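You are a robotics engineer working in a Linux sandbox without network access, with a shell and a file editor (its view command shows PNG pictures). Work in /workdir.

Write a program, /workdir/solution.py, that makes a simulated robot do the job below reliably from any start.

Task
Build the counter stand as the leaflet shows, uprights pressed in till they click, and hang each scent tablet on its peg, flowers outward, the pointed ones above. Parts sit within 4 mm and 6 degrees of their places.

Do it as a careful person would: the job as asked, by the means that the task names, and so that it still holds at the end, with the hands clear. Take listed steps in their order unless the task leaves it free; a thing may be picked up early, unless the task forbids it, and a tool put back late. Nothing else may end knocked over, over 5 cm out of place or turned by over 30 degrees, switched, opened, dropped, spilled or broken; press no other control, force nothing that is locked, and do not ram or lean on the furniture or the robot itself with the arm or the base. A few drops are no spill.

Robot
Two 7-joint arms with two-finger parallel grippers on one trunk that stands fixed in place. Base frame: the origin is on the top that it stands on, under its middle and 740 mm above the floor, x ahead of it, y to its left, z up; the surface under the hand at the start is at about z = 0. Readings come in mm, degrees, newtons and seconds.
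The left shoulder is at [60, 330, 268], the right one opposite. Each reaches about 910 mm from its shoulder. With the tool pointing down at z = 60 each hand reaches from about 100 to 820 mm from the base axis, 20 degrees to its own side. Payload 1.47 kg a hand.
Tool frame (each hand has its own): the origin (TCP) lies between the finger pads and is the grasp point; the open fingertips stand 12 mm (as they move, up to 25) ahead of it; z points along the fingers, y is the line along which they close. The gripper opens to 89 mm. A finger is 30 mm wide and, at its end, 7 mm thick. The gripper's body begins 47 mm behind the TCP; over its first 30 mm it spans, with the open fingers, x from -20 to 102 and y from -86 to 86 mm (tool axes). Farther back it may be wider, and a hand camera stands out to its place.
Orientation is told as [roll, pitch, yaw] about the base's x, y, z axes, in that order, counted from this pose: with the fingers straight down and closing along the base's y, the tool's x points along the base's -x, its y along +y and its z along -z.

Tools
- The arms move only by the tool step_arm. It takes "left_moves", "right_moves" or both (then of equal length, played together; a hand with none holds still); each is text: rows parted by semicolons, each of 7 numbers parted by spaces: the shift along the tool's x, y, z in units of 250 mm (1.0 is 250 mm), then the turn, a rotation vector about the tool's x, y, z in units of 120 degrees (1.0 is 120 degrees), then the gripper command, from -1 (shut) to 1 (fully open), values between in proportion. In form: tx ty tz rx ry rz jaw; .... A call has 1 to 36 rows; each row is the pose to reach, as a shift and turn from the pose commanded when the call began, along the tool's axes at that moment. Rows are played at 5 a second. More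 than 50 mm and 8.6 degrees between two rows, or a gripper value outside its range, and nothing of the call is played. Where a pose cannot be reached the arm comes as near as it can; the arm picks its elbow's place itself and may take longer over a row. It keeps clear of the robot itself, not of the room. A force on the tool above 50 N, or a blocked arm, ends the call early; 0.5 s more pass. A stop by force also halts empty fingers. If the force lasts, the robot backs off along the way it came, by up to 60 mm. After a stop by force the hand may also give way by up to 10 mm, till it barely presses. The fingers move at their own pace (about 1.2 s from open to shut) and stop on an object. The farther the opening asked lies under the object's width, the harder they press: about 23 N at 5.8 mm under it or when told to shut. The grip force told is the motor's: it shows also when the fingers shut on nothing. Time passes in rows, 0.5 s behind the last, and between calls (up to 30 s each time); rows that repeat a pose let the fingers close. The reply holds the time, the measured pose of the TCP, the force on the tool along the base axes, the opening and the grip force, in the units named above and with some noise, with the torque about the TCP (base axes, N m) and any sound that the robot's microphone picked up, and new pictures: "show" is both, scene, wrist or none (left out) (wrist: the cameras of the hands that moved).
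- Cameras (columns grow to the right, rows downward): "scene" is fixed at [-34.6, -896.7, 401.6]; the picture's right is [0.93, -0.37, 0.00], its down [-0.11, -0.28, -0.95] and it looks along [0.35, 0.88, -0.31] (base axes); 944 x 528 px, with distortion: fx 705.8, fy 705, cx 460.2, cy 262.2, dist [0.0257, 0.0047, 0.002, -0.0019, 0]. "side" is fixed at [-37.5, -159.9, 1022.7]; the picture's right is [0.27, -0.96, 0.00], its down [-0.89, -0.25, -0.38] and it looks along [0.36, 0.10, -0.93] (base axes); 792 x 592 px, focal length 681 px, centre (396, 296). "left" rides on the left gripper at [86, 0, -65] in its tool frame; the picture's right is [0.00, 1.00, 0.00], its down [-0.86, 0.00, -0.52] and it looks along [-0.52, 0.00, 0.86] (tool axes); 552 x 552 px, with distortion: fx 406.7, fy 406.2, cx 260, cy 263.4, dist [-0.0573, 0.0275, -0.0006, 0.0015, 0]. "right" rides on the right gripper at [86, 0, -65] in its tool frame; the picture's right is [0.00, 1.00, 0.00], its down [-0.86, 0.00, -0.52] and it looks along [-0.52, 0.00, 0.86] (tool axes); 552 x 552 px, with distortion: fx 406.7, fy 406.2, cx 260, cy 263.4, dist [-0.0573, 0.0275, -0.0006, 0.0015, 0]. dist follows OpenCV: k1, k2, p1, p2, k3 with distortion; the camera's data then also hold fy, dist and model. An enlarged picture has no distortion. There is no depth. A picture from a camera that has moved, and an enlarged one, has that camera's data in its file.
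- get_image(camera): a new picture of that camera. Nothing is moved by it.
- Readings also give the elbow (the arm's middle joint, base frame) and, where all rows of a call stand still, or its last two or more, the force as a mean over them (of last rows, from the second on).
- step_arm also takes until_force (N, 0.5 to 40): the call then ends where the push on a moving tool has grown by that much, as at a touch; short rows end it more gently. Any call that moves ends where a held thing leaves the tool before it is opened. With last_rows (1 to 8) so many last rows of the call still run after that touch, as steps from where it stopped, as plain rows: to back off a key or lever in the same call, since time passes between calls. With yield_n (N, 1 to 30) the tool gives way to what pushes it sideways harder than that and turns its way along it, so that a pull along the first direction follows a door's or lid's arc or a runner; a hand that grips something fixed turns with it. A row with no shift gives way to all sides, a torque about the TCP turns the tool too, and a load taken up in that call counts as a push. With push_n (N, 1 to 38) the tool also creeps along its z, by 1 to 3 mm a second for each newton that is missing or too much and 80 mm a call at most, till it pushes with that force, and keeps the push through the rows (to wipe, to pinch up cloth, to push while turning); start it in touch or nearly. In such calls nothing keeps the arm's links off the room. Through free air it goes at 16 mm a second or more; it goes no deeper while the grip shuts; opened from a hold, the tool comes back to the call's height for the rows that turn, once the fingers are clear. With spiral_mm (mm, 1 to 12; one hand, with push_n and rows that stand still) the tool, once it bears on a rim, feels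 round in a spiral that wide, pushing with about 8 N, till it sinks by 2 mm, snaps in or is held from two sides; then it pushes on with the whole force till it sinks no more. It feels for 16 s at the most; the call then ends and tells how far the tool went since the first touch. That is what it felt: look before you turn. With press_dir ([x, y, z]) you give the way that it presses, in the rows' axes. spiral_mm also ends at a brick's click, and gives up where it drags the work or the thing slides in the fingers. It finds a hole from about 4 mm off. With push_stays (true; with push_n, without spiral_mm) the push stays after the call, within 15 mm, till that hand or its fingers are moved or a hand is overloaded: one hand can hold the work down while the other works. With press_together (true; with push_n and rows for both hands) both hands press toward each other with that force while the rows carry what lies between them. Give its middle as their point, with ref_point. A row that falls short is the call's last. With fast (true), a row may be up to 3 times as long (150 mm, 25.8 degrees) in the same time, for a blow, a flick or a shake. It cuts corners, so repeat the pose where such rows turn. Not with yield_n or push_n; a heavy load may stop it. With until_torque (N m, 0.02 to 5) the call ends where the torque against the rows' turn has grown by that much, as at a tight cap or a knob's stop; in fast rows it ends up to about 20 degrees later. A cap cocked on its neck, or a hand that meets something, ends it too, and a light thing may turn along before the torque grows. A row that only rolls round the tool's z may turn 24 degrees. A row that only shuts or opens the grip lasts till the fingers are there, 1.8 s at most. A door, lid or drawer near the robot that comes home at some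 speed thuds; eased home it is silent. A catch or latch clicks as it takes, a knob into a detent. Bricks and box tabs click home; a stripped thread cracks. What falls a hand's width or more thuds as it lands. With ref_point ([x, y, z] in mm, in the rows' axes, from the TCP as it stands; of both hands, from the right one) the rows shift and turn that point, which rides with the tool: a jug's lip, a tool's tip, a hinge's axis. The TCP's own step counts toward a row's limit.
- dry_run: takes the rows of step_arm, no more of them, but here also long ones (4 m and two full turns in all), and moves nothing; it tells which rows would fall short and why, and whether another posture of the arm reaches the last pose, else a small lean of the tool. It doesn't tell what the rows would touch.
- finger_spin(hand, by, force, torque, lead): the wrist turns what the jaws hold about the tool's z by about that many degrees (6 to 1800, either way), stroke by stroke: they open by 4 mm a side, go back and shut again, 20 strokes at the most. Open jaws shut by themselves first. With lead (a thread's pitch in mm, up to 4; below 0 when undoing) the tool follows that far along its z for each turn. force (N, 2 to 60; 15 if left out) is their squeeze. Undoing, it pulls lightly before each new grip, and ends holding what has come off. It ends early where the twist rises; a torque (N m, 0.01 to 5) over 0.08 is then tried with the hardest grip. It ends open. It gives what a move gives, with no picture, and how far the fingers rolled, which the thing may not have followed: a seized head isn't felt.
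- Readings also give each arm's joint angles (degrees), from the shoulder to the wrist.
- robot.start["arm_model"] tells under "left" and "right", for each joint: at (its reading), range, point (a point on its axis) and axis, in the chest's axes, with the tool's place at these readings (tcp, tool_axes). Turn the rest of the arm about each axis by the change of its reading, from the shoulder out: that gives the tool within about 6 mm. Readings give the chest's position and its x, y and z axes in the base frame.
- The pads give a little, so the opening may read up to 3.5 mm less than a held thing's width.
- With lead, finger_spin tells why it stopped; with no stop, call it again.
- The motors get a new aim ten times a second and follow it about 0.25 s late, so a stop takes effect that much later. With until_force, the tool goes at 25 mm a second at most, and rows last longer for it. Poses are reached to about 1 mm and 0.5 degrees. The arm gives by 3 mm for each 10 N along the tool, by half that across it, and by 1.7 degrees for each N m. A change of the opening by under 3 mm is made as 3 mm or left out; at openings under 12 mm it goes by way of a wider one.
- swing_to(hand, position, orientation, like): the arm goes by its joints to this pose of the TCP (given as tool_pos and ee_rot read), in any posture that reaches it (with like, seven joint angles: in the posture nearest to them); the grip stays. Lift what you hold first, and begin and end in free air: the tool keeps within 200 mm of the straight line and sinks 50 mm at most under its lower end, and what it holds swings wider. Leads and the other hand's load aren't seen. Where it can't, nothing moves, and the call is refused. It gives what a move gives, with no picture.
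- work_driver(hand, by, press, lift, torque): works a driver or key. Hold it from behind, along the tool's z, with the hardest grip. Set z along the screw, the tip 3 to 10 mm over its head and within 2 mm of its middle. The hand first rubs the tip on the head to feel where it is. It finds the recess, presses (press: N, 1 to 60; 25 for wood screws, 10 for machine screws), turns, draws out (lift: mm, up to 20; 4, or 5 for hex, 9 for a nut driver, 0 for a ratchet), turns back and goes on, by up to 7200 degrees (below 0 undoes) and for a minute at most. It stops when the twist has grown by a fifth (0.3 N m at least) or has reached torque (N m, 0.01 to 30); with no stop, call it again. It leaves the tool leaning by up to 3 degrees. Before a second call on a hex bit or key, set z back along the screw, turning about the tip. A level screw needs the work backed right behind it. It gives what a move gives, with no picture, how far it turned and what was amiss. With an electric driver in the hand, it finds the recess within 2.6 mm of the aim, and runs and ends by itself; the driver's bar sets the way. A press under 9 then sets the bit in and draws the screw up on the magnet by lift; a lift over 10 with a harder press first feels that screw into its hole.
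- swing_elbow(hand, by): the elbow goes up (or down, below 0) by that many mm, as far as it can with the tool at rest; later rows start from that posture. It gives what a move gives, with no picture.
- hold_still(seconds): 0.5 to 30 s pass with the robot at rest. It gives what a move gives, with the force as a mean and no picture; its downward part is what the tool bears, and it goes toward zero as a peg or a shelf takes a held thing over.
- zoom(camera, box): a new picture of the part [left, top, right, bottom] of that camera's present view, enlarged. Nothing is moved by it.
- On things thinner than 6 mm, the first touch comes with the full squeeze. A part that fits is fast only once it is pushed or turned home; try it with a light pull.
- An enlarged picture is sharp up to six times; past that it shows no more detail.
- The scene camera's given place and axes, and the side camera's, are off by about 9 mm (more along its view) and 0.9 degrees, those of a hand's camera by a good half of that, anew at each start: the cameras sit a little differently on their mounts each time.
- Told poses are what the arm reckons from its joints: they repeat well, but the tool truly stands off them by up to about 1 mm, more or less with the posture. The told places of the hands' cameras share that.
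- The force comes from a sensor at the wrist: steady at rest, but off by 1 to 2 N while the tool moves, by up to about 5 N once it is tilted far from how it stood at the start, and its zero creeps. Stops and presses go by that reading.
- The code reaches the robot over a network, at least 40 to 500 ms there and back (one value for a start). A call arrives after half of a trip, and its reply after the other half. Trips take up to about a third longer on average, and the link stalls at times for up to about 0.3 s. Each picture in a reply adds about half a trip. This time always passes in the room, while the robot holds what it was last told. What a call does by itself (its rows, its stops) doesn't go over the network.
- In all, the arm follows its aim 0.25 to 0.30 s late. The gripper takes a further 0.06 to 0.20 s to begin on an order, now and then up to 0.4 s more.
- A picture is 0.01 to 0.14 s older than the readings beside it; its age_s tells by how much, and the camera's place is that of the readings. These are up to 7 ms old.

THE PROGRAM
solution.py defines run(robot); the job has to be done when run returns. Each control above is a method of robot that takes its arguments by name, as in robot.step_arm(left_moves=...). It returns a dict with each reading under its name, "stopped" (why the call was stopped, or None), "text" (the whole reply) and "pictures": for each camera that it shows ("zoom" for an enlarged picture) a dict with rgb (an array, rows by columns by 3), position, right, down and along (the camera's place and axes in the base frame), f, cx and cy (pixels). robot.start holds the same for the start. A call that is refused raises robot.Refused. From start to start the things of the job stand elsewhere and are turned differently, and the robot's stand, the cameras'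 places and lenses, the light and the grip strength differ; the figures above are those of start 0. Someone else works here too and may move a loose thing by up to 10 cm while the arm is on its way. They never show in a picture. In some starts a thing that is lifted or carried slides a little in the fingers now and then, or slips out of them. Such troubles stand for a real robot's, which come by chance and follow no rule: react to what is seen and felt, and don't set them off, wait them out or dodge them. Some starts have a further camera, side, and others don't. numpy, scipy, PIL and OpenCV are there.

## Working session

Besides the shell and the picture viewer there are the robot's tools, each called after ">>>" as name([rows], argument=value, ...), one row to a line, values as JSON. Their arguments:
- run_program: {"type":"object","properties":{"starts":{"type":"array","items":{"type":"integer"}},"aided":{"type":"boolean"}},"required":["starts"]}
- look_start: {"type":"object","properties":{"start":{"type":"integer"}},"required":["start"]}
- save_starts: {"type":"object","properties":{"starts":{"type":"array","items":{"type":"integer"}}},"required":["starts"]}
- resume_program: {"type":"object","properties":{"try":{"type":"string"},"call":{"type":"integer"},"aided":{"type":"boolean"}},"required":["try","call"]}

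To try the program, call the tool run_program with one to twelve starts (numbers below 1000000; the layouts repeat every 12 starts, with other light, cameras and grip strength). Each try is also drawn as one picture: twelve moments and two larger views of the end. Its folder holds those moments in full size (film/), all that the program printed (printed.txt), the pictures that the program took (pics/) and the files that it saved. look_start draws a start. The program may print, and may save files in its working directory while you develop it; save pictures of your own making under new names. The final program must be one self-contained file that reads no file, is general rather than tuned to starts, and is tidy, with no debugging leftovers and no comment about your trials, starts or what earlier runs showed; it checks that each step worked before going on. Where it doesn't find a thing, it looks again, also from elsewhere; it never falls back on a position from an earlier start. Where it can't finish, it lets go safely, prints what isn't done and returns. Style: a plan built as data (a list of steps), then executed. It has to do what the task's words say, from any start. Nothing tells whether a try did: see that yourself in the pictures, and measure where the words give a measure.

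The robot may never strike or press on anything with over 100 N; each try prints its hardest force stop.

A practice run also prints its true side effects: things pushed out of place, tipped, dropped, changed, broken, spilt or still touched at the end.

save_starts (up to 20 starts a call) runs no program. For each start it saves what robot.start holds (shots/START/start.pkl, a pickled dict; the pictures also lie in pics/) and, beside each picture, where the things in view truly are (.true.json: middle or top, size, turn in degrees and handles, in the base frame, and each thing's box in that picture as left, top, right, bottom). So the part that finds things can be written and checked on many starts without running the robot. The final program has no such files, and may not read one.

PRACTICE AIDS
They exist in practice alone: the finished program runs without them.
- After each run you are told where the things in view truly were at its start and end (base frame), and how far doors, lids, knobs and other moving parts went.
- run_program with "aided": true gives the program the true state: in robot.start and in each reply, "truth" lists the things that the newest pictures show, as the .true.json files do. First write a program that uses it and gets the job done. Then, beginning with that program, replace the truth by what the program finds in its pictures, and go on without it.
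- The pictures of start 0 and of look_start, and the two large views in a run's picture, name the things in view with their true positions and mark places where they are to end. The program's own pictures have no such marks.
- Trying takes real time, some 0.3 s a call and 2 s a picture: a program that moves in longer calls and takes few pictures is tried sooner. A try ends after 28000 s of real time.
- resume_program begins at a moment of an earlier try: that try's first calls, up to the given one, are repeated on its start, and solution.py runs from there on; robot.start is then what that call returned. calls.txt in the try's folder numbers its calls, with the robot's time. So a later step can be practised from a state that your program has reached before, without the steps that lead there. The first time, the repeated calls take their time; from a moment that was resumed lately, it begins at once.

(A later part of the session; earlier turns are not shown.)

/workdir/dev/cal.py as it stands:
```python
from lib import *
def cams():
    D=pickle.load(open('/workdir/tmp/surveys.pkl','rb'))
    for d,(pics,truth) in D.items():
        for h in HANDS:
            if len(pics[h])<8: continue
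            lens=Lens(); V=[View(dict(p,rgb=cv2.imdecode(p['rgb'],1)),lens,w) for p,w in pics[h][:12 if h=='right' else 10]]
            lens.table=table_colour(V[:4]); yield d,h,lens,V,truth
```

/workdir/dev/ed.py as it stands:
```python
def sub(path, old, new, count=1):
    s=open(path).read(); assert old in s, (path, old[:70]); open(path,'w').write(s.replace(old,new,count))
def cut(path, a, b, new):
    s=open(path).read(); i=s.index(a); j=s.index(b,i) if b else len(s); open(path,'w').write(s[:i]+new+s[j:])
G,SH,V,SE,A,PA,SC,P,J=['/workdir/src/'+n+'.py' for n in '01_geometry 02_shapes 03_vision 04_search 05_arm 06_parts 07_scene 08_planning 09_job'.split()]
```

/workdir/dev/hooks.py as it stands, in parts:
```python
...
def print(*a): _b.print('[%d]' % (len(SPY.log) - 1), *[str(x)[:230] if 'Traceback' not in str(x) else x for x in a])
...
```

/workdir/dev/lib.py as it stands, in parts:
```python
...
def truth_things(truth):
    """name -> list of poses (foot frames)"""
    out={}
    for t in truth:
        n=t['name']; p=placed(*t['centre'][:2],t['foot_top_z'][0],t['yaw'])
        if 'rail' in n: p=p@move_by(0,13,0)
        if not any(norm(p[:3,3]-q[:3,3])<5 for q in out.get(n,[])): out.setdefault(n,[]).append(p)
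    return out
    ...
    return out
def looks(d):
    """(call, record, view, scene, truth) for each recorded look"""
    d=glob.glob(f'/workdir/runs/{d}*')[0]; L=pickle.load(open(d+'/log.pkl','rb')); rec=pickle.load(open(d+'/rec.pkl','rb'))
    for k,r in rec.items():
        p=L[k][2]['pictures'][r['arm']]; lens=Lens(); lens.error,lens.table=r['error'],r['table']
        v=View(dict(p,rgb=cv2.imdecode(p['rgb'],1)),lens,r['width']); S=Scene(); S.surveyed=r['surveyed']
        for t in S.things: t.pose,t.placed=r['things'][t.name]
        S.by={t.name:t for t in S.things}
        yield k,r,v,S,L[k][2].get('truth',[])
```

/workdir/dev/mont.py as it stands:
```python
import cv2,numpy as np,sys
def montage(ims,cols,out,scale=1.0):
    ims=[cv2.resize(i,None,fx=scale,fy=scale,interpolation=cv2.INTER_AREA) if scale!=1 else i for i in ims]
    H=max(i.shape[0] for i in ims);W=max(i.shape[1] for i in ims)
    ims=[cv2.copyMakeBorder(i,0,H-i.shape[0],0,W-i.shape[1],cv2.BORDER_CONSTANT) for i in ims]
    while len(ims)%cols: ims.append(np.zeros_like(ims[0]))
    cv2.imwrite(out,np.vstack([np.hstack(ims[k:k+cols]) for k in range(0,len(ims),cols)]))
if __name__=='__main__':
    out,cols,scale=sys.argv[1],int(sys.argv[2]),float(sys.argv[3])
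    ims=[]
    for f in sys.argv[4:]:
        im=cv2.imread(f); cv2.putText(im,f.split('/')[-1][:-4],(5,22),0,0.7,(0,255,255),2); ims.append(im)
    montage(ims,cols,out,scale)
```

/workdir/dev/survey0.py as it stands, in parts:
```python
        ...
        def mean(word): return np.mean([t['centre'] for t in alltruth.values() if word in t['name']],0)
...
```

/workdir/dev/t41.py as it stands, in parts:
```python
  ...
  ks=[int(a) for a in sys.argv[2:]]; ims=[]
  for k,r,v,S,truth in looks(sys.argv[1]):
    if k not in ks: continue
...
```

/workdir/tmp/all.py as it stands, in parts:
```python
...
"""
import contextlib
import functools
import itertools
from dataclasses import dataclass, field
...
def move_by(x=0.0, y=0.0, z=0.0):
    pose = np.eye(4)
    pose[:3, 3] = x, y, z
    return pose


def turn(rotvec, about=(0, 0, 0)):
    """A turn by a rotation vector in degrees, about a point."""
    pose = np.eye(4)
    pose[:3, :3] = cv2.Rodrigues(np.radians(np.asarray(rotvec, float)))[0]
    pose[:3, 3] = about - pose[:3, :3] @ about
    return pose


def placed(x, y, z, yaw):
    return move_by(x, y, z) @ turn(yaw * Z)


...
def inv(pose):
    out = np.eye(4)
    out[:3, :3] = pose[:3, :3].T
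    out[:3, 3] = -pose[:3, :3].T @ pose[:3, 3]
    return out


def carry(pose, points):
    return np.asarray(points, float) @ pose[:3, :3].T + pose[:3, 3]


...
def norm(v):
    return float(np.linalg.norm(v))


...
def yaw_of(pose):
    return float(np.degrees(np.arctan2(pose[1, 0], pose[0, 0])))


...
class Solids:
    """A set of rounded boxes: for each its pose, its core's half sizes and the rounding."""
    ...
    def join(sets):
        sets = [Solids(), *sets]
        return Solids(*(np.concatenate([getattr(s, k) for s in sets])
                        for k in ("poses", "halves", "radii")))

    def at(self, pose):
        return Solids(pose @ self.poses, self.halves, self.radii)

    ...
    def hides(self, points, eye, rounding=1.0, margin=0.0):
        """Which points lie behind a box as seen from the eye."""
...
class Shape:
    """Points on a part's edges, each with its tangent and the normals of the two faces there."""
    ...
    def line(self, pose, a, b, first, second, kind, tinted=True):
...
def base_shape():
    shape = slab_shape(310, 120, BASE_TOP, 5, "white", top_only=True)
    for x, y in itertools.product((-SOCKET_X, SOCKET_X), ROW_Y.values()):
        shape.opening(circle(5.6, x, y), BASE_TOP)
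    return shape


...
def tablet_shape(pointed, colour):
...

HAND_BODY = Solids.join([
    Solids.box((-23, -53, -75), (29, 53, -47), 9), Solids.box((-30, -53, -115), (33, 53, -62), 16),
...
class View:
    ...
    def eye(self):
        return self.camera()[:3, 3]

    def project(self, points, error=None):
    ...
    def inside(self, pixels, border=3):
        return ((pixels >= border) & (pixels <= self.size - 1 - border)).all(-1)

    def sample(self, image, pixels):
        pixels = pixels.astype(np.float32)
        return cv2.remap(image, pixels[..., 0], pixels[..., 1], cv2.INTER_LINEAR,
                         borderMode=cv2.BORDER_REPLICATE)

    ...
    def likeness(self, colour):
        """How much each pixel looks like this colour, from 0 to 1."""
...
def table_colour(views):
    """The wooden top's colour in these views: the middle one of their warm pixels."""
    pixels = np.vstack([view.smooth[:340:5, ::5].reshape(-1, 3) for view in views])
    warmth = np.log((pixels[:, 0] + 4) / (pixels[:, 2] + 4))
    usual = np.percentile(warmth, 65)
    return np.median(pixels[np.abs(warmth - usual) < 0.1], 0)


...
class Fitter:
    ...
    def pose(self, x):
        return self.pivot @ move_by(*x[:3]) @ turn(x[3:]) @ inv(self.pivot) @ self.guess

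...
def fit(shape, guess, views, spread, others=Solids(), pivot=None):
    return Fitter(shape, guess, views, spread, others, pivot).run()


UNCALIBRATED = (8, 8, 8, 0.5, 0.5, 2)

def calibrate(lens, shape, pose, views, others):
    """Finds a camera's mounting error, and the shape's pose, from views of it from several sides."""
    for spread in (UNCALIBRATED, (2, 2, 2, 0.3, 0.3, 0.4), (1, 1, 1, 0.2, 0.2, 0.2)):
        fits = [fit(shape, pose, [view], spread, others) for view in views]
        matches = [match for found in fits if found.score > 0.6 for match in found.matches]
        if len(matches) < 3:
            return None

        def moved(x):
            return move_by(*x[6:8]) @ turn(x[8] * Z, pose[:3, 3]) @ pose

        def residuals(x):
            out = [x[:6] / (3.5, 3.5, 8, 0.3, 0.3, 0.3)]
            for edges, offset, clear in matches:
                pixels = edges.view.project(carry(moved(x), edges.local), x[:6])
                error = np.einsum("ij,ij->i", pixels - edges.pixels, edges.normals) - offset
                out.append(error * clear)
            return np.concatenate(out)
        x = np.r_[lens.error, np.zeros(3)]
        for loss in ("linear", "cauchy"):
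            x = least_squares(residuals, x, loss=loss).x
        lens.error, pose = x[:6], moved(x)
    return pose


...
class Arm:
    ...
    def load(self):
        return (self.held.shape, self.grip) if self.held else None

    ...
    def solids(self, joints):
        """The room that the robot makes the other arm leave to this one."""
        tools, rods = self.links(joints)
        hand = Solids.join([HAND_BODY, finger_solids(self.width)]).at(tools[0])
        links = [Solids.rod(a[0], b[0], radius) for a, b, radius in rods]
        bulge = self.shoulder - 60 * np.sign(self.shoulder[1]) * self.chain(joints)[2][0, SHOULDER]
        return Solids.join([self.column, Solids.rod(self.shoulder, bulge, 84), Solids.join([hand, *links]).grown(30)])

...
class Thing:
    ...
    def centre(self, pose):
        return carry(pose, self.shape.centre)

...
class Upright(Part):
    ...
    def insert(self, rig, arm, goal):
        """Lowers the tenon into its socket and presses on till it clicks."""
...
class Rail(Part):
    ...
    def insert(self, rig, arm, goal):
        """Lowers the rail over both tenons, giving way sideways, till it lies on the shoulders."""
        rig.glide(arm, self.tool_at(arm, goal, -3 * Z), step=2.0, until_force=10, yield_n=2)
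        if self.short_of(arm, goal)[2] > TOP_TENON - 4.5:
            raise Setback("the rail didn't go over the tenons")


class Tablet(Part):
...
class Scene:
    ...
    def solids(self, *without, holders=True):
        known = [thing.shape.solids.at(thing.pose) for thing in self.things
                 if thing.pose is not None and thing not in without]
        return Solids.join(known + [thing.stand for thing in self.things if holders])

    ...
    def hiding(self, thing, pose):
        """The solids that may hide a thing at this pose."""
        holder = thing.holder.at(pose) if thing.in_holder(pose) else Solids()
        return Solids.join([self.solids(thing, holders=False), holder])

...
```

View /workdir/tmp/a.png

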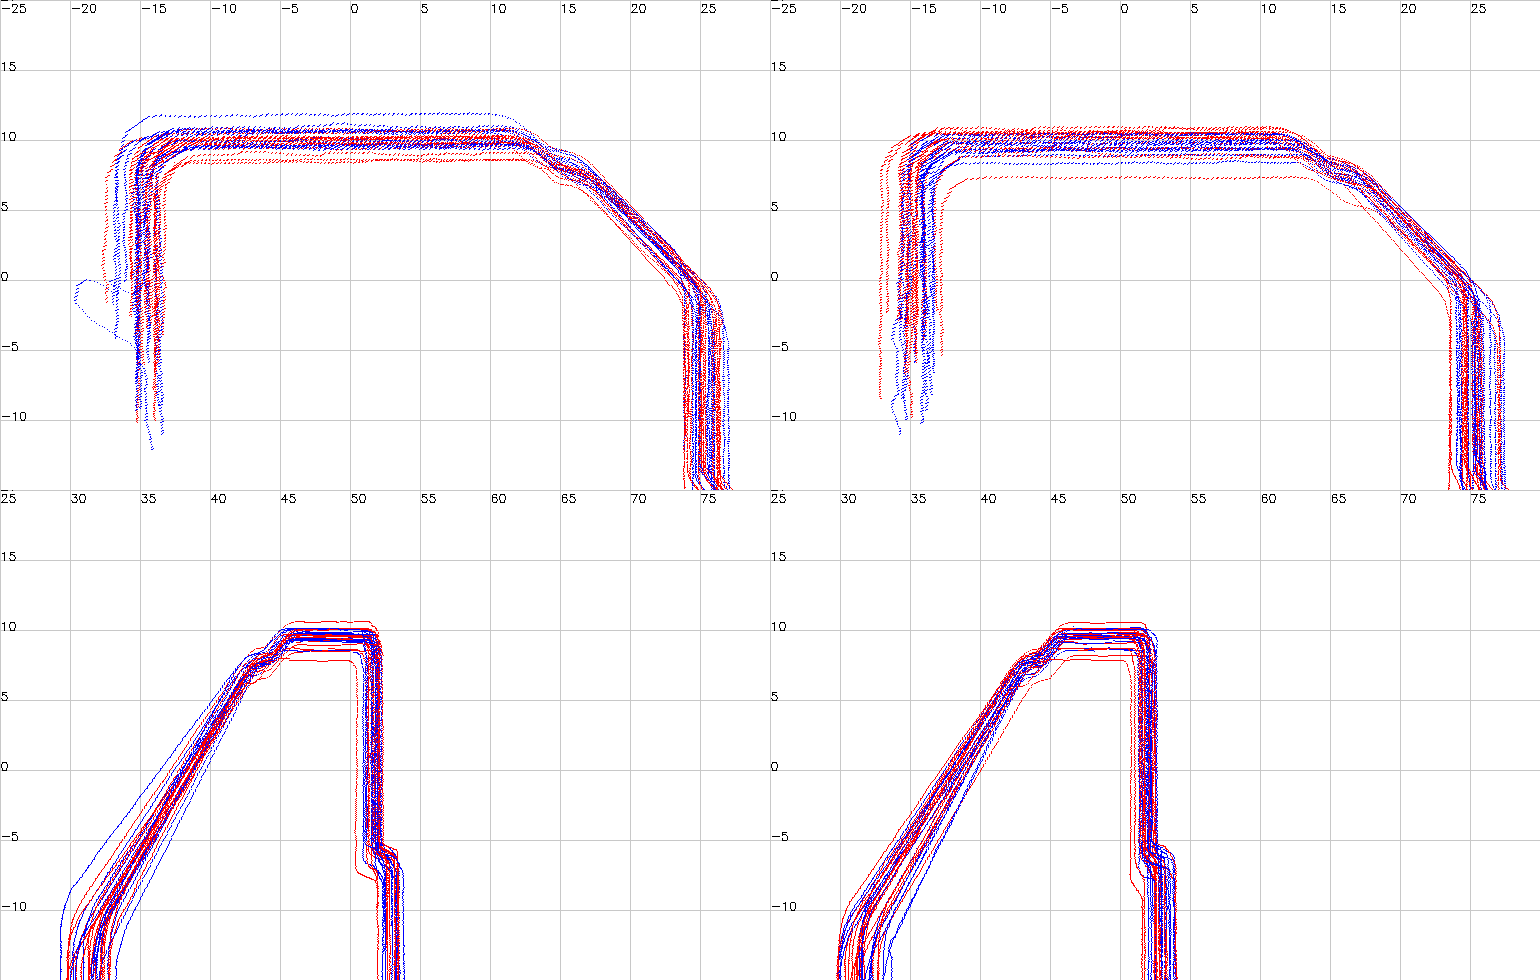

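```bash
cd /workdir; export OMP_NUM_THREADS=1; cat tmp/rep114.txt; python3 - <<'E'
import sys; sys.path.insert(0,'dev')
from ed import *
sub(G,"import contextlib\n","import contextlib\nimport copy\n")
sub(SH,"HAND_BODY = ",'''def fingertips_shape():
    """The outline of the fully open fingertips as the hand's camera sees it, in the tool's axes."""
    shape = Shape([], "white", (0, 0, 0))
    for side in (-1, 1):
        pad, back = 44.4 * side, 51.7 * side
        for a, b, seen, unseen in (((-12, pad, 9.9), (10, pad, 9.9), -side * Y, Z),
                                   ((-14.7, pad, -6), (-14.7, pad, 7), -side * Y, -X),
                                   ((15, 46 * side, 9.5), (15, 50.5 * side, 9.5), X, Z),
                                   ((15, back, -4), (15, back, 8.5), X, side * Y)):
            shape.line(np.eye(4), a, b, seen, unseen, Shape.SHARP, tinted=False)
    return shape


HAND_BODY = ''')
cut(V,"def calibrate(",None,'''def fingertips_in(views):
    """The fit of the open fingertips, which alone stay sharp in the views' median."""
    view = copy.copy(views[0])
    view.smooth, view.fingers, view.cache = np.median([view.smooth for view in views], 0), Solids(), {}
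    return fit(fingertips_shape(), view.tool, [view], (2, 2, 2, 0, 0, 0))


def calibrate(lens, shape, pose, views, others):
    """Finds a camera's mounting error, and the shape's pose, from views of it from several sides.

    The fingertips, whose place is known, tell the camera's shift from its turn.
    """
    for spread in (UNCALIBRATED, (2, 2, 2, 0.3, 0.3, 0.4), (1, 1, 1, 0.2, 0.2, 0.2)):
        fits = [fit(shape, pose, [view], spread, others) for view in views]
        matches = [match for found in fits if found.score > 0.6 for match in found.matches]
        if len(matches) < 3:
            return None
        fingers = fingertips_in(views)
        own = fingers.matches if fingers.score > 0.75 and spread is not UNCALIBRATED else []

        def moved(x):
            return move_by(*x[6:9]) @ turn(x[9] * Z, pose[:3, 3]) @ pose

        def misses(x, at, edges, offset, clear):
            pixels = edges.view.project(carry(at, edges.local), x[:6])
            return clear * (np.einsum("ij,ij->i", pixels - edges.pixels, edges.normals) - offset)

        def residuals(x):
            return np.concatenate([x[:6] / (3.5, 3.5, 8, 0.3, 0.3, 0.3), [moved(x)[2, 3] / (0.5 if own else 0.01)],
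                                   *(misses(x, moved(x), *match) for match in matches),
                                   *(np.tile(misses(x, views[0].tool, *match), 20) for match in own)])
        x = np.r_[lens.error, np.zeros(4)]
        for loss in ("linear", "cauchy"):
            x = least_squares(residuals, x, loss=loss).x
        lens.error, pose = x[:6], moved(x)
    return pose
''')
E
cat > dev/t45.py <<'E'
from cal import *
out=[]
for d,h,lens,V,truth in cams():
    b=truth_things(truth)['marble stand base'][0]
    for n in (8,10):
        lens.error=np.zeros(6); pose=calibrate(lens,base_shape(),b,V[:n],Solids())
        if pose is None: print(d,h,'none'); continue
        f=fingertips_in(V[:n]); print(d,h[0],n,lens.error,pose[:3,3]-b[:3,3],round(yaw_of(pose)-yaw_of(b),2),'%.2f'%f.score,(inv(V[0].tool)@f.pose)[:3,3],end=' | ' if n==8 else '\n',flush=True)
        d=''
E
time python3 dev/t45.py
```

```text
010_start3 l 8 [ 2.46  1.73  7.11  0.42 -0.22  0.39] [-0.25 -0.71  0.04] 0.14 1.00 [-0.01  0.   -0.1 ] |  l 10 [ 2.51  1.69  7.13  0.4  -0.24  0.4 ] [-0.21 -0.82  0.42] 0.12 1.00 [ 0.   0.  -0.1]
010_start3 r 8 [-5.37 -0.5   4.65  0.29  0.15  0.32] [-0.43  0.16 -0.56] 0.13 1.00 [-0.02 -0.   -0.11] |  r 10 [-5.37 -0.5   4.65  0.29  0.15  0.32] [-0.43  0.16 -0.56] 0.13 1.00 [-0.02 -0.   -0.11]
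010_start8 l 8 [ 0.03 -5.28 -3.97 -0.02  0.35  0.29] [-0.4  -0.39  0.09] 0.09 1.00 [-0.01  0.   -0.02] |  l 10 [ 0.06 -5.29 -3.97 -0.02  0.34  0.31] [-0.39 -0.31  0.05] 0.05 1.00 [-0.01 -0.   -0.02]
010_start8 r 8 [-3.21 -0.11  3.53 -0.    0.66 -0.57] [-0.02 -1.74  0.21] 0.12 1.00 [-0.02 -0.   -0.05] |  r 10 [-3.25 -0.1   3.53  0.    0.68 -0.57] [-0.07 -1.58  0.22] 0.13 1.00 [-0.01 -0.   -0.06]
011_start100 l 8 [-1.74 -3.28  1.35 -0.2  -0.28  0.08] [-1.69  0.59 -0.5 ] -0.17 1.00 [-0.01 -0.   -0.06] |  l 10 [-1.72 -3.29  1.33 -0.2  -0.29  0.08] [-1.71  0.41 -0.45] -0.18 1.00 [ 0.    0.   -0.06]
011_start100 r 8 [ 0.65 -2.61 -4.99  0.35  0.47 -0.07] [-1.2 -0.5 -0.6] -0.28 1.00 [-0.01  0.   -0.09] |  r 10 [ 0.69 -2.66 -5.    0.34  0.46 -0.05] [-1.03 -0.47 -0.47] -0.31 1.00 [ 0.01 -0.   -0.1 ]
011_start102 l 8 [ 2.96 -2.53 -0.08 -0.4  -0.11 -0.05] [ 1.05  1.52 -0.28] 0.46 1.00 [-0.01  0.   -0.01] |  l 10 [ 2.97 -2.53 -0.07 -0.4  -0.11 -0.04] [ 1.05  1.5  -0.26] 0.45 1.00 [-0.01  0.   -0.01]
011_start104 l 8 [-1.48 -5.84 -4.56  0.2   0.34  0.71] [-1.04  2.19 -0.86] 0.23 1.00 [-0.   -0.   -0.03] |  l 10 [-1.51 -5.76 -4.58  0.23  0.34  0.69] [-1.29  1.99 -1.03] 0.26 1.00 [-0.01  0.01 -0.04]
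011_start104 r 8 [-0.03 -0.34  6.93  0.4   0.54  0.34] [-0.02 -0.55 -0.07] 0.14 1.00 [-0.02  0.   -0.13] |  r 10 [-0.07 -0.35  6.92  0.39  0.55  0.32] [-0.03 -0.64 -0.08] 0.17 1.00 [-0.01  0.01 -0.13]
011_start105 l 8 [ 1.85  4.61  1.09  0.12  0.35 -0.38] [ 1.1   0.95 -0.21] 0.49 1.00 [-0.02 -0.   -0.09] |  l 10 [ 1.8   4.62  1.08  0.13  0.37 -0.39] [ 0.95  1.08 -0.1 ] 0.52 1.00 [-0.02  0.   -0.09]
011_start105 r 8 [ -1.63  -4.97 -10.39   0.62   0.14  -0.16] [-0.6   0.32  0.28] 0.47 1.00 [-0.01  0.   -0.09] |  r 10 [ -1.67  -5.01 -10.4    0.61   0.16  -0.17] [-0.59  0.33  0.4 ] 0.49 1.00 [-0.    0.   -0.08]
011_start106 l 8 [-2.07 -1.94  1.55 -0.26 -0.34  0.06] [-1.11  0.89 -0.34] -0.02 1.00 [-0.02 -0.   -0.1 ] |  l 10 [-2.03 -1.96  1.54 -0.26 -0.36  0.06] [-1.08  0.7  -0.23] -0.03 1.00 [-0.01 -0.   -0.1 ]
011_start106 r 8 [ 1.16 -3.94 -9.2  -0.33  0.31 -0.17] [-0.66  1.04  0.27] 0.06 1.00 [-0.01  0.   -0.05] |  r 10 [ 1.19 -3.98 -9.22 -0.34  0.3  -0.16] [-0.52  0.94  0.32] 0.06 1.00 [ 0.    0.01 -0.04]
011_start107 l 8 [-0.45 -2.21  0.9   0.08 -0.14  0.36] [-1.05 -1.06 -0.22] -0.26 1.00 [-0.01 -0.   -0.1 ] |  l 10 [-0.46 -2.24  0.9   0.06 -0.13  0.37] [-0.93 -0.88 -0.18] -0.27 1.00 [-0.01 -0.01 -0.1 ]
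011_start107 r 8 [ 0.25 -1.91  7.31  0.23 -0.45 -0.16] [-0.6  -2.24 -0.63] -0.2 1.00 [-0.01  0.   -0.11] |  r 10 [ 0.22 -1.94  7.3   0.22 -0.43 -0.16] [-0.46 -2.12 -0.57] -0.21 1.00 [ 0.    0.   -0.12]
011_start96 l 8 [-5.24  0.07  0.6  -0.05  0.46 -0.4 ] [-0.55 -0.49  0.04] -0.32 1.00 [-0.03 -0.01 -0.07] |  l 10 [-5.28  0.05  0.59 -0.05  0.47 -0.41] [-0.48 -0.45  0.06] -0.31 1.00 [-0.02 -0.01 -0.07]
011_start96 r 8 [ 2.78 -0.74 13.53 -0.23  0.32 -0.34] [ 0.54 -0.08  0.2 ] -0.31 1.00 [ 0.02 -0.01 -0.09] |  r 10 [ 2.74 -0.76 13.51 -0.23  0.34 -0.36] [ 0.51 -0.    0.26] -0.28 1.00 [ 0.04 -0.01 -0.1 ]
011_start97 l 8 [ 0.2  -1.94  2.4  -0.16  0.33  0.01] [ 0.37  1.45 -0.32] -0.37 1.00 [-0.03 -0.   -0.11] |  l 10 [ 0.22 -1.96  2.4  -0.16  0.32  0.02] [ 0.39  1.51 -0.14] -0.37 1.00 [-0.01 -0.   -0.12]
016_start108 l 8 [-4.89 -1.77  3.99 -0.3   0.09  0.57] [-0.04  1.29 -0.16] -0.35 1.00 [-0.03 -0.01 -0.08] |  l 10 [-4.89 -1.8   3.97 -0.31  0.09  0.56] [0.06 1.31 0.06] -0.33 1.00 [-0.   -0.01 -0.08]
016_start108 r 8 [  0.21   0.8  -10.05   0.52   0.37  -0.31] [-0.78 -0.05 -0.24] -0.29 1.00 [ 0.01 -0.   -0.04] |  r 10 [  0.21   0.83 -10.06   0.53   0.37  -0.31] [-0.92  0.18 -0.31] -0.27 1.00 [-0.   -0.   -0.01]
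016_start109 l 8 [ 3.75  4.58  4.97 -0.27  0.15  0.15] [ 0.41  0.53 -0.75] -0.22 1.00 [ 0.01 -0.   -0.09] |  l 10 [ 3.8   4.62  4.96 -0.26  0.13  0.19] [ 0.38  0.77 -0.74] -0.28 0.98 [ 0.02 -0.   -0.07]
016_start109 r 8 [ 5.09 -2.12 -8.15 -0.34 -0.06 -0.26] [-0.81 -0.72  0.08] -0.37 1.00 [-0.03  0.01 -0.04] |  r 10 [ 5.04 -2.17 -8.15 -0.36 -0.04 -0.27] [-0.69 -0.65  0.18] -0.35 1.00 [-0.01  0.01 -0.04]
016_start110 l 8 [ 3.18  1.76 12.1  -0.73  0.82 -0.5 ] [-1.41 -0.69 -0.22] -0.22 1.00 [ 0.07 -0.01 -0.16] |  l 10 [ 3.25  1.76 12.13 -0.75  0.78 -0.46] [-1.34 -0.63 -0.35] -0.29 1.00 [ 0.05 -0.03 -0.14]
016_start110 r 8 [ 2.24 -0.41 -6.08  0.14  0.27  0.3 ] [-0.37 -1.17 -0.01] -0.11 1.00 [-0.   -0.   -0.12] |  r 10 [ 2.26 -0.42 -6.08  0.14  0.26  0.32] [-0.31 -1.08  0.01] -0.13 1.00 [ 0.01 -0.01 -0.12]
016_start113 l 8 [-1.59 -0.97  1.43 -0.59 -0.12 -0.38] [-1.11 -1.21 -0.05] 0.02 1.00 [-0.01 -0.   -0.05] |  l 10 [-1.58 -1.01  1.43 -0.61 -0.12 -0.38] [-1.01 -1.2   0.15] 0.01 1.00 [ 0.   -0.   -0.05]
016_start113 r 8 [-4.72  0.34 -4.38 -0.56  0.58 -0.36] [-0.74 -2.17 -0.28] 0.04 1.00 [-0.    0.   -0.02] |  r 10 [-4.69  0.31 -4.39 -0.57  0.58 -0.34] [-0.57 -2.07 -0.23] 0.01 1.00 [ 0.01 -0.   -0.02]
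016_start114 l 8 [ 0.39 -5.43 -0.63  0.11  0.22  0.48] [-1.54  0.25 -0.52] 0.28 1.00 [-0.    0.   -0.05] |  l 10 [ 0.37 -5.44 -0.64  0.11  0.22  0.46] [-1.52  0.05 -0.38] 0.3 1.00 [ 0.    0.   -0.07]
016_start114 r 8 [-5.73  0.8   3.31 -0.35  0.19  0.29] [0.54 1.12 0.16] 0.42 1.00 [-0.01 -0.   -0.12] |  r 10 [-5.78  0.77  3.32 -0.37  0.21  0.26] [0.63 0.97 0.4 ] 0.49 1.00 [-0.01  0.01 -0.11]
016_start119 l 8 [ 1.51  2.64  1.22  0.22 -0.33  0.03] [ 0.37 -1.47  0.11] -0.25 1.00 [-0.01  0.   -0.06] |  l 10 [ 1.52  2.6   1.22  0.21 -0.33  0.04] [ 0.44 -1.42  0.27] -0.27 1.00 [-0.   -0.   -0.05]
016_start119 r 8 [ 4.83  1.15 -4.84  0.24  0.01  0.59] [ 0.47 -0.06 -0.33] -0.2 1.00 [-0.02  0.01 -0.11] |  r 10 [ 4.8   1.13 -4.84  0.24  0.02  0.59] [ 0.52 -0.02 -0.27] -0.21 1.00 [-0.01  0.01 -0.11]
real	3m13.492s
user	3m10.038s
sys	0m2.709s
```

```bash
cd /workdir; ps aux | grep replay | head; cat tmp/rep114.txt; ls runs/016_start114; free -m
```

```text
agent     6407  0.0  0.0   4320  2636 ?        S    08:53   0:00 grep replay
016_start114 416 looks, last call 1488
calls.txt
film
film.png
log.pkl
pics
printed.txt
rec.pkl
solution.py
               total        used        free      shared  buff/cache   available
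Mem:            3984         350        3332          13         535        3634
Swap:              0           0           0
```

```bash
cd /workdir; export OMP_NUM_THREADS=1; cat > dev/t45.py <<'E'
from cal import *
out={}
for d,h,lens,V,truth in cams():
    if not os.path.exists(f'/workdir/runs/{d}/rec.pkl'): continue
    b=truth_things(truth)['marble stand base'][0]; calibrate(lens,base_shape(),b,V[:8],Solids()); out[d,h]=lens.error
pickle.dump(out,open('tmp/lenses.pkl','wb')); print(out)
E
python3 dev/t45.py | tail -3; python3 - <<'E'
import sys; sys.path.insert(0,'dev')
from ed import *
sub('/workdir/dev/lib.py',"lens.error,lens.table=r['error'],r['table']","lens.error,lens.table=LENSES.get((d.split('/')[-1],r['arm']),r['error']),r['table']")
sub('/workdir/dev/lib.py',"def looks(d):","LENSES=pickle.load(open('/workdir/tmp/lenses.pkl','rb'))\ndef looks(d,ks=None):")
sub('/workdir/dev/lib.py',"    for k,r in rec.items():\n","    for k,r in rec.items():\n        if ks is not None and k not in ks: continue\n")
E
sed -i 's/looks(sys.argv\[1\])/looks(sys.argv[1],ks)/' dev/t40.py dev/t41.py; python3 dev/t40.py 016_start108 287 364 377 624 647 693 
```

```text
{('010_start3', 'left'): array([ 2.46,  1.73,  7.11,  0.42, -0.22,  0.39]), ('010_start3', 'right'): array([-5.37, -0.5 ,  4.65,  0.29,  0.15,  0.32]), ('010_start8', 'left'): array([ 0.03, -5.28, -3.97, -0.02,  0.35,  0.29]), ('010_start8', 'right'): array([-3.21, -0.11,  3.53, -0.  ,  0.66, -0.57]), ('011_start104', 'left'): array([-1.48, -5.84, -4.56,  0.2 ,  0.34,  0.71]), ('011_start104', 'right'): array([-0.03, -0.34,  6.93,  0.4 ,  0.54,  0.34]), ('011_start105', 'left'): array([ 1.85,  4.61,  1.09,  0.12,  0.35, -0.38]), ('011_start105', 'right'): array([ -1.63,  -4.97, -10.39,   0.62,   0.14,  -0.16]), ('011_start106',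 'left'): array([-2.07, -1.94,  1.55, -0.26, -0.34,  0.06]), ('011_start106', 'right'): array([ 1.16, -3.94, -9.2 , -0.33,  0.31, -0.17]), ('011_start96', 'left'): array([-5.24,  0.07,  0.6 , -0.05,  0.46, -0.4 ]), ('011_start96', 'right'): array([ 2.78, -0.74, 13.53, -0.23,  0.32, -0.34]), ('016_start108', 'left'): array([-4.89, -1.77,  3.99, -0.3 ,  0.09,  0.57]), ('016_start108', 'right'): array([  0.21,   0.8 , -10.05,   0.52,   0.37,  -0.31]), ('016_start114', 'left'): array([ 0.39, -5.43, -0.63,  0.11,  0.22,  0.48]), ('016_start114', 'right'): array([-5.73,  0.8 ,  3.31, -0.35,  0.19,  0.29])}
287 still score 0.63 tint 0.71 share 0.36 [-0.09  0.13  0.04] [-0.11 -0.02  0.  ]
287 slid score 0.83 tint 0.77 share 0.32 [-0.82  0.26 -1.03] [-0.18  1.31  0.  ]
287 base score 0.99 tint 0.76 share 0.23 [ 1.64  1.22 -0.36] [-0.02 -0.    0.07]
364 still score 0.88 tint 0.94 share 0.45 [-0.6   0.33 -1.07] [-0.06 -0.13  0.09]
364 slid score 0.87 tint 0.94 share 0.44 [-0.72  0.26 -1.73] [-0.08 -0.92  0.21]
364 base score 0.00 tint 0.00 share 0.00 [0. 0. 0.] [-0. -0. -0.]
377 still score 0.89 tint 0.94 share 0.45 [-0.68  0.33 -1.04] [-0.05 -0.18  0.12]
377 slid score 0.90 tint 0.94 share 0.45 [-0.75  0.33 -1.33] [-0.15 -0.37  0.14]
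377 base score 0.00 tint 0.00 share 0.00 [0. 0. 0.] [0. 0. 0.]
624 still score 0.67 tint 0.94 share 0.82 [0.76 0.02 0.68] [-0.02  0.11  0.01]
624 slid score 0.69 tint 0.93 share 0.80 [ 2.01  0.05 -0.2 ] [-0.04  6.03  0.02]
624 slotted rail score 0.80 tint 0.93 share 0.65 [-0.35 -0.45  0.33] [ 0.01 -0.02  0.03]
624 base score 1.00 tint 0.90 share 0.03 [ 0.03 -0.55 -0.03] [-0.   -0.    0.01]
647 still score 0.88 tint 0.63 share 0.80 [ 1.4  -0.67  1.64] [ 0.01 -0.13 -0.04]
647 slid score 0.88 tint 0.63 share 0.80 [ 1.2  -0.66  1.77] [-0.09 -0.31 -0.06]
647 base score 0.00 tint 0.00 share 0.00 [-0.  0.  0.] [ 0.  0. -0.]
647 slotted rail score 0.77 tint 0.86 share 0.36 [-1.84  0.31  0.21] [0.02 0.   0.14]
693 still score 0.49 tint 0.25 share 0.77 [ 1.14 -0.63  1.88] [ 0.   -0.19 -0.04]
693 slid score 0.56 tint 0.64 share 0.80 [-7.88 -0.56  5.22] [-0.1  -3.92 -0.05]
693 slotted rail score 0.69 tint 0.98 share 0.29 [-1.91 -0.24  0.4 ] [0.01 0.02 0.1 ]
693 base score 0.83 tint 0.83 share 0.24 [-1.23 -0.95 -0.04] [-0.   -0.    0.07]
```

View /workdir/tmp/a.png

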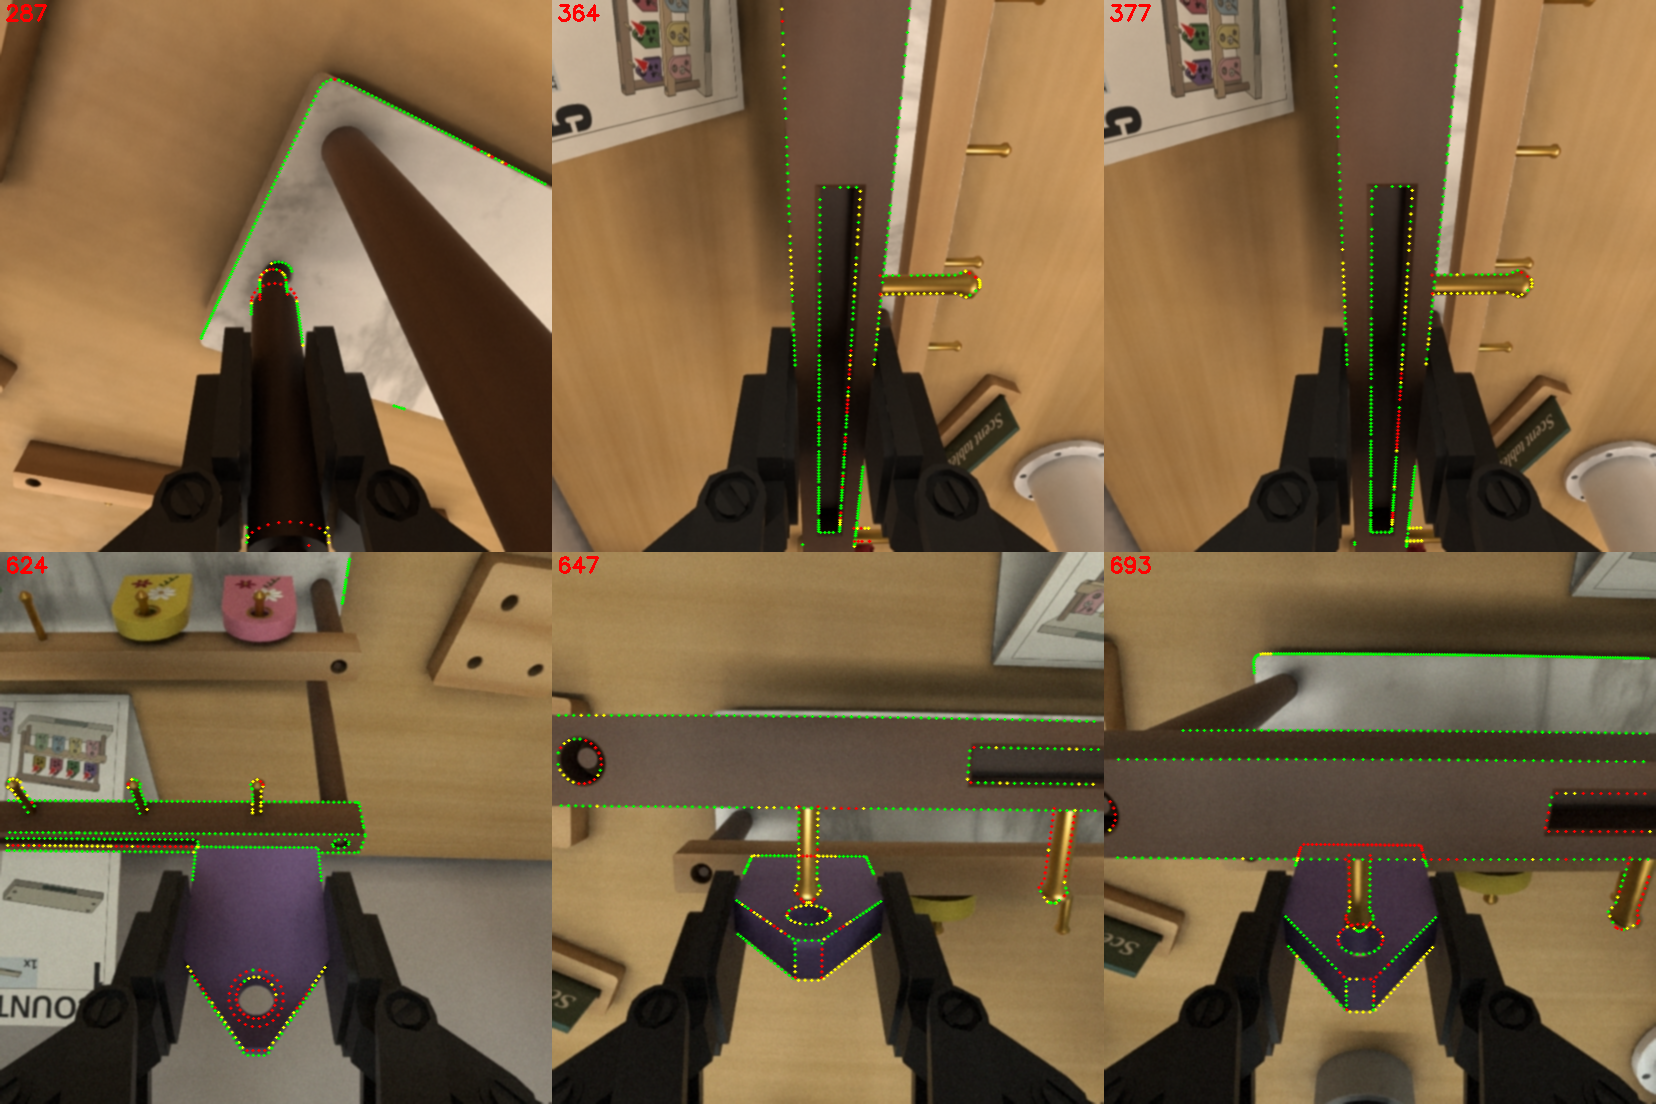

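```bash
cd /workdir; export OMP_NUM_THREADS=1; cat > dev/t47.py <<'E'
"""rectified tablet faces with labels"""
from lib import *
GRID=np.array([[(x,0,z) for x in np.arange(-21,21.1,.75)] for z in np.arange(62,-.1,-.75)]); out=[]
for d in ('016_start108','016_start114','011_start96','011_start104','011_start105','011_start106','010_start3','010_start8'):
    for k,r,v,S,truth in looks(d):
        if not r['surveyed'] and k>60: continue
        if r['table'] is None: v.lens.table=table_colour([v])
        for t in truth:
            if 'tablet' not in t['name'] or t['tilt']>3 or abs(t['foot_top_z'][0]-6)>.6 and r['held']: continue
            q=placed(*t['centre'][:2],t['foot_top_z'][0],t['yaw']); c=carry(q,(0,0,31))
            if not v.inside(v.project(c[None]),30)[0] or (not r['surveyed'] and k%2): continue
            if r['surveyed'] and np.random.rand()>.25+(300>norm(c-v.eye)): continue
            rack=abs(q[2,3]-6)<.6
            cand=[p for p in S.parts if isinstance(p,Tablet) and p.pose is not None and norm(p.centre(p.pose)-c)<12]
            if cand: p=cand[0]
            elif not r['surveyed']:
                col=max(('yellow','green','blue','purple','pink'),key=lambda n:v.sample(v.likeness(n),v.project(carry(q,[(0,0,55),(0,0,40),(10,0,45),(-10,0,45)]))[None]).mean())
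                p=Tablet('x','pointed' in t['name'],col,S.base,0)
            else: continue
            others=Solids.join([S.hiding(p,q)]+[tablet_shape(False,'pink').solids.at(placed(*u['centre'][:2],u['foot_top_z'][0],u['yaw'])) for u in truth if u is not t and 'tablet' in u['name'] and not r['surveyed']])
            f=fit(p.shape,q,[v],(1.5,1.5,.7,1,.5,1),others)
            if f.quality<.45: continue
            toward=carry(inv(f.pose),v.eye)-p.shape.centre; pts=carry(f.pose,GRID+5*np.sign(toward[1])*Y); px=v.project(pts)
            seen=v.inside(px)&~Solids.join([others,v.fingers]).hides(pts.reshape(-1,3),v.eye,margin=1.5).reshape(px.shape[:2])
            out.append(dict(d=d,k=k,colour=p.shape.colour,front=toward[1]<0,res=abs(toward[1])*v.focal[0]/norm(toward)**2,im=v.sample(v.smooth,px),seen=seen,noise=v.noise,rack=rack,z=q[2,3]))
    print(d,len(out),flush=True)
pickle.dump(out,open('tmp/faces.pkl','wb'))
E
time python3 dev/t47.py; cat > dev/t48.py <<'E'
from lib import *
out=pickle.load(open('tmp/faces.pkl','rb')); rows=[]; rs=np.random.default_rng(0)
for front in (True,False):
  for col in ('yellow','green','blue','purple','pink'):
    a=sorted([o for o in out if o['front']==front and o['colour']==col and o['seen'][25:65].mean()>.5],key=lambda o:o['res']); print(front,col,len(a))
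    ims=[]
    for i in np.linspace(0,len(a)-1,24).astype(int) if a else []:
        o=a[i]; im=np.uint8(255*(o['im'][...,::-1]/255)**.7*np.where(o['seen'],1,.6)[...,None]); im=cv2.resize(im,(68,100)); cv2.putText(im,'%.2f'%o['res'],(0,10),0,.35,(255,255,255)); ims.append(im)
    if ims: rows.append(np.hstack(ims))
cv2.imwrite('tmp/a.png',np.vstack(rows))
E
python3 dev/t48.py
```

```text
016_start108 255
016_start114 379
011_start96 448
011_start104 533
011_start105 632
011_start106 689
010_start3 746
010_start8 805
True yellow 101
True green 112
True blue 65
True purple 38
True pink 109
False yellow 110
False green 55
False blue 14
False purple 69
False pink 74
real	3m6.468s
user	3m5.443s
sys	0m1.328s
```

View /workdir/tmp/a.png

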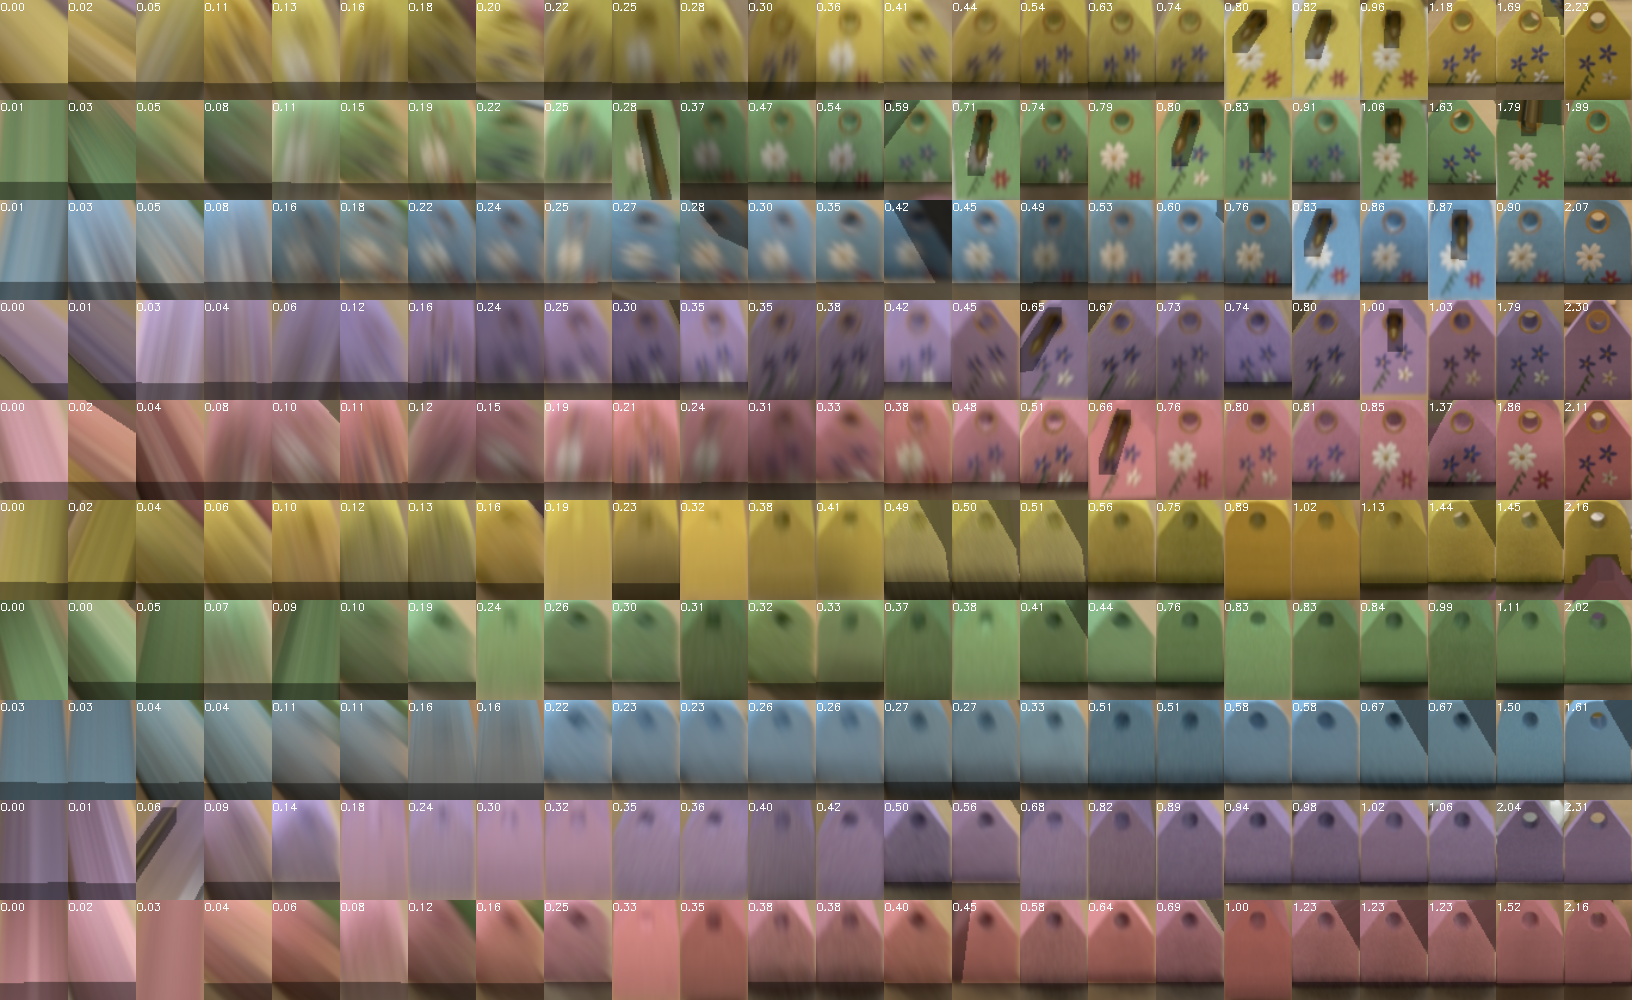

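```bash
cd /workdir; export OMP_NUM_THREADS=1; cat > dev/t49.py <<'E'
from lib import *
out=pickle.load(open('tmp/faces.pkl','rb'))
GRID=np.array([[(x,0,z) for x in np.arange(-21,21.1,.75)] for z in np.arange(62,-.1,-.75)])
def feat(o,z0,z1,xm,deg,q):
    m=(GRID[...,2]>=z0)&(GRID[...,2]<=z1)&(abs(GRID[...,0])<=xm); m[1::2]=0; m[:,1::2]=0; s=m&o['seen']
    if s.sum()<.5*m.sum(): return None
    c=np.log(o['im'][s]+12); x,z=GRID[s][:,0]/15,(GRID[s][:,2]-27)/12
    A=np.column_stack([z**k for k in range(deg+1)]+[x,x*z]); r=np.linalg.norm(c-A@np.linalg.lstsq(A,c,rcond=None)[0],axis=1)
    return np.percentile(r,q)
for args in ((12,38,15,1,80),(16,38,13,3,80),(16,38,13,3,70),(16,38,13,3,90),(18,38,12,2,80),(15,36,12,3,80)):
    print(args)
    for lo,hi in ((.1,.2),(.2,.3),(.3,.5),(.5,1),(1,5)):
        s=''
        for front in (True,False):
            v=np.array([f for o in out if o['front']==front and lo<=o['res']<hi and (f:=feat(o,*args)) is not None]); s+=' %3d '%len(v)+str(np.round(1000*np.percentile(v,(0,5,50,95,100))).astype(int))
        print('  ',lo,hi,s)
E
python3 dev/t49.py
```

```text
(12, 38, 15, 1, 80)
   0.1 0.2   63 [109 137 216 336 366]  41 [ 25  28  71  92 110]
   0.2 0.3   58 [162 173 242 359 393]  22 [ 15  16  66  99 102]
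   0.3 0.5   71 [178 219 294 442 476]  77 [ 16  24  75 170 199]
   0.5 1  121 [240 266 383 546 623]  69 [ 14  28 137 192 229]
   1 5   47 [218 262 377 602 619]  54 [ 17  33 131 182 189]
(16, 38, 13, 3, 80)
   0.1 0.2   63 [ 67 104 163 243 264]  41 [ 13  19  39  81 105]
   0.2 0.3   57 [108 131 173 240 342]  22 [10 12 29 52 92]
   0.3 0.5   71 [132 145 216 277 327]  77 [11 18 34 58 70]
   0.5 1  121 [187 205 277 351 391]  69 [13 21 32 58 63]
   1 5   46 [255 269 346 422 433]  54 [13 21 39 70 72]
(16, 38, 13, 3, 70)
   0.1 0.2   63 [ 56  81 138 210 219]  41 [11 15 32 68 90]
   0.2 0.3   57 [ 95 111 150 202 281]  22 [ 8  9 24 44 73]
   0.3 0.5   71 [109 121 182 231 280]  77 [ 9 15 29 49 57]
   0.5 1  121 [143 171 237 297 323]  69 [11 17 28 50 55]
   1 5   46 [207 221 299 362 368]  54 [11 17 32 60 61]
(16, 38, 13, 3, 90)
   0.1 0.2   63 [ 83 131 205 298 319]  41 [ 14  23  51 115 147]
   0.2 0.3   57 [131 164 219 302 451]  22 [ 12  15  35  66 108]
   0.3 0.5   71 [165 181 271 356 409]  77 [13 22 41 73 87]
   0.5 1  121 [235 268 355 455 478]  69 [15 27 41 71 75]
   1 5   46 [349 389 509 689 757]  54 [17 25 49 90 94]
(18, 38, 12, 2, 80)
   0.1 0.2   63 [ 66  99 160 242 266]  41 [ 12  18  38  84 111]
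   0.2 0.3   57 [109 125 168 239 329]  22 [10 12 29 51 87]
   0.3 0.5   70 [131 152 216 278 325]  77 [11 18 37 62 69]
   0.5 1  121 [148 199 271 345 382]  69 [12 22 36 59 65]
   1 5   46 [260 266 355 424 438]  54 [13 20 39 70 72]
(15, 36, 12, 3, 80)
   0.1 0.2   63 [ 75 112 169 252 279]  41 [11 16 39 74 97]
   0.2 0.3   57 [109 140 182 249 345]  22 [ 9 11 28 52 89]
   0.3 0.5   71 [134 152 223 295 369]  77 [10 17 34 61 76]
   0.5 1  121 [204 227 299 370 397]  69 [11 21 33 61 66]
   1 5   47 [288 312 384 467 490]  53 [12 22 37 77 82]
```

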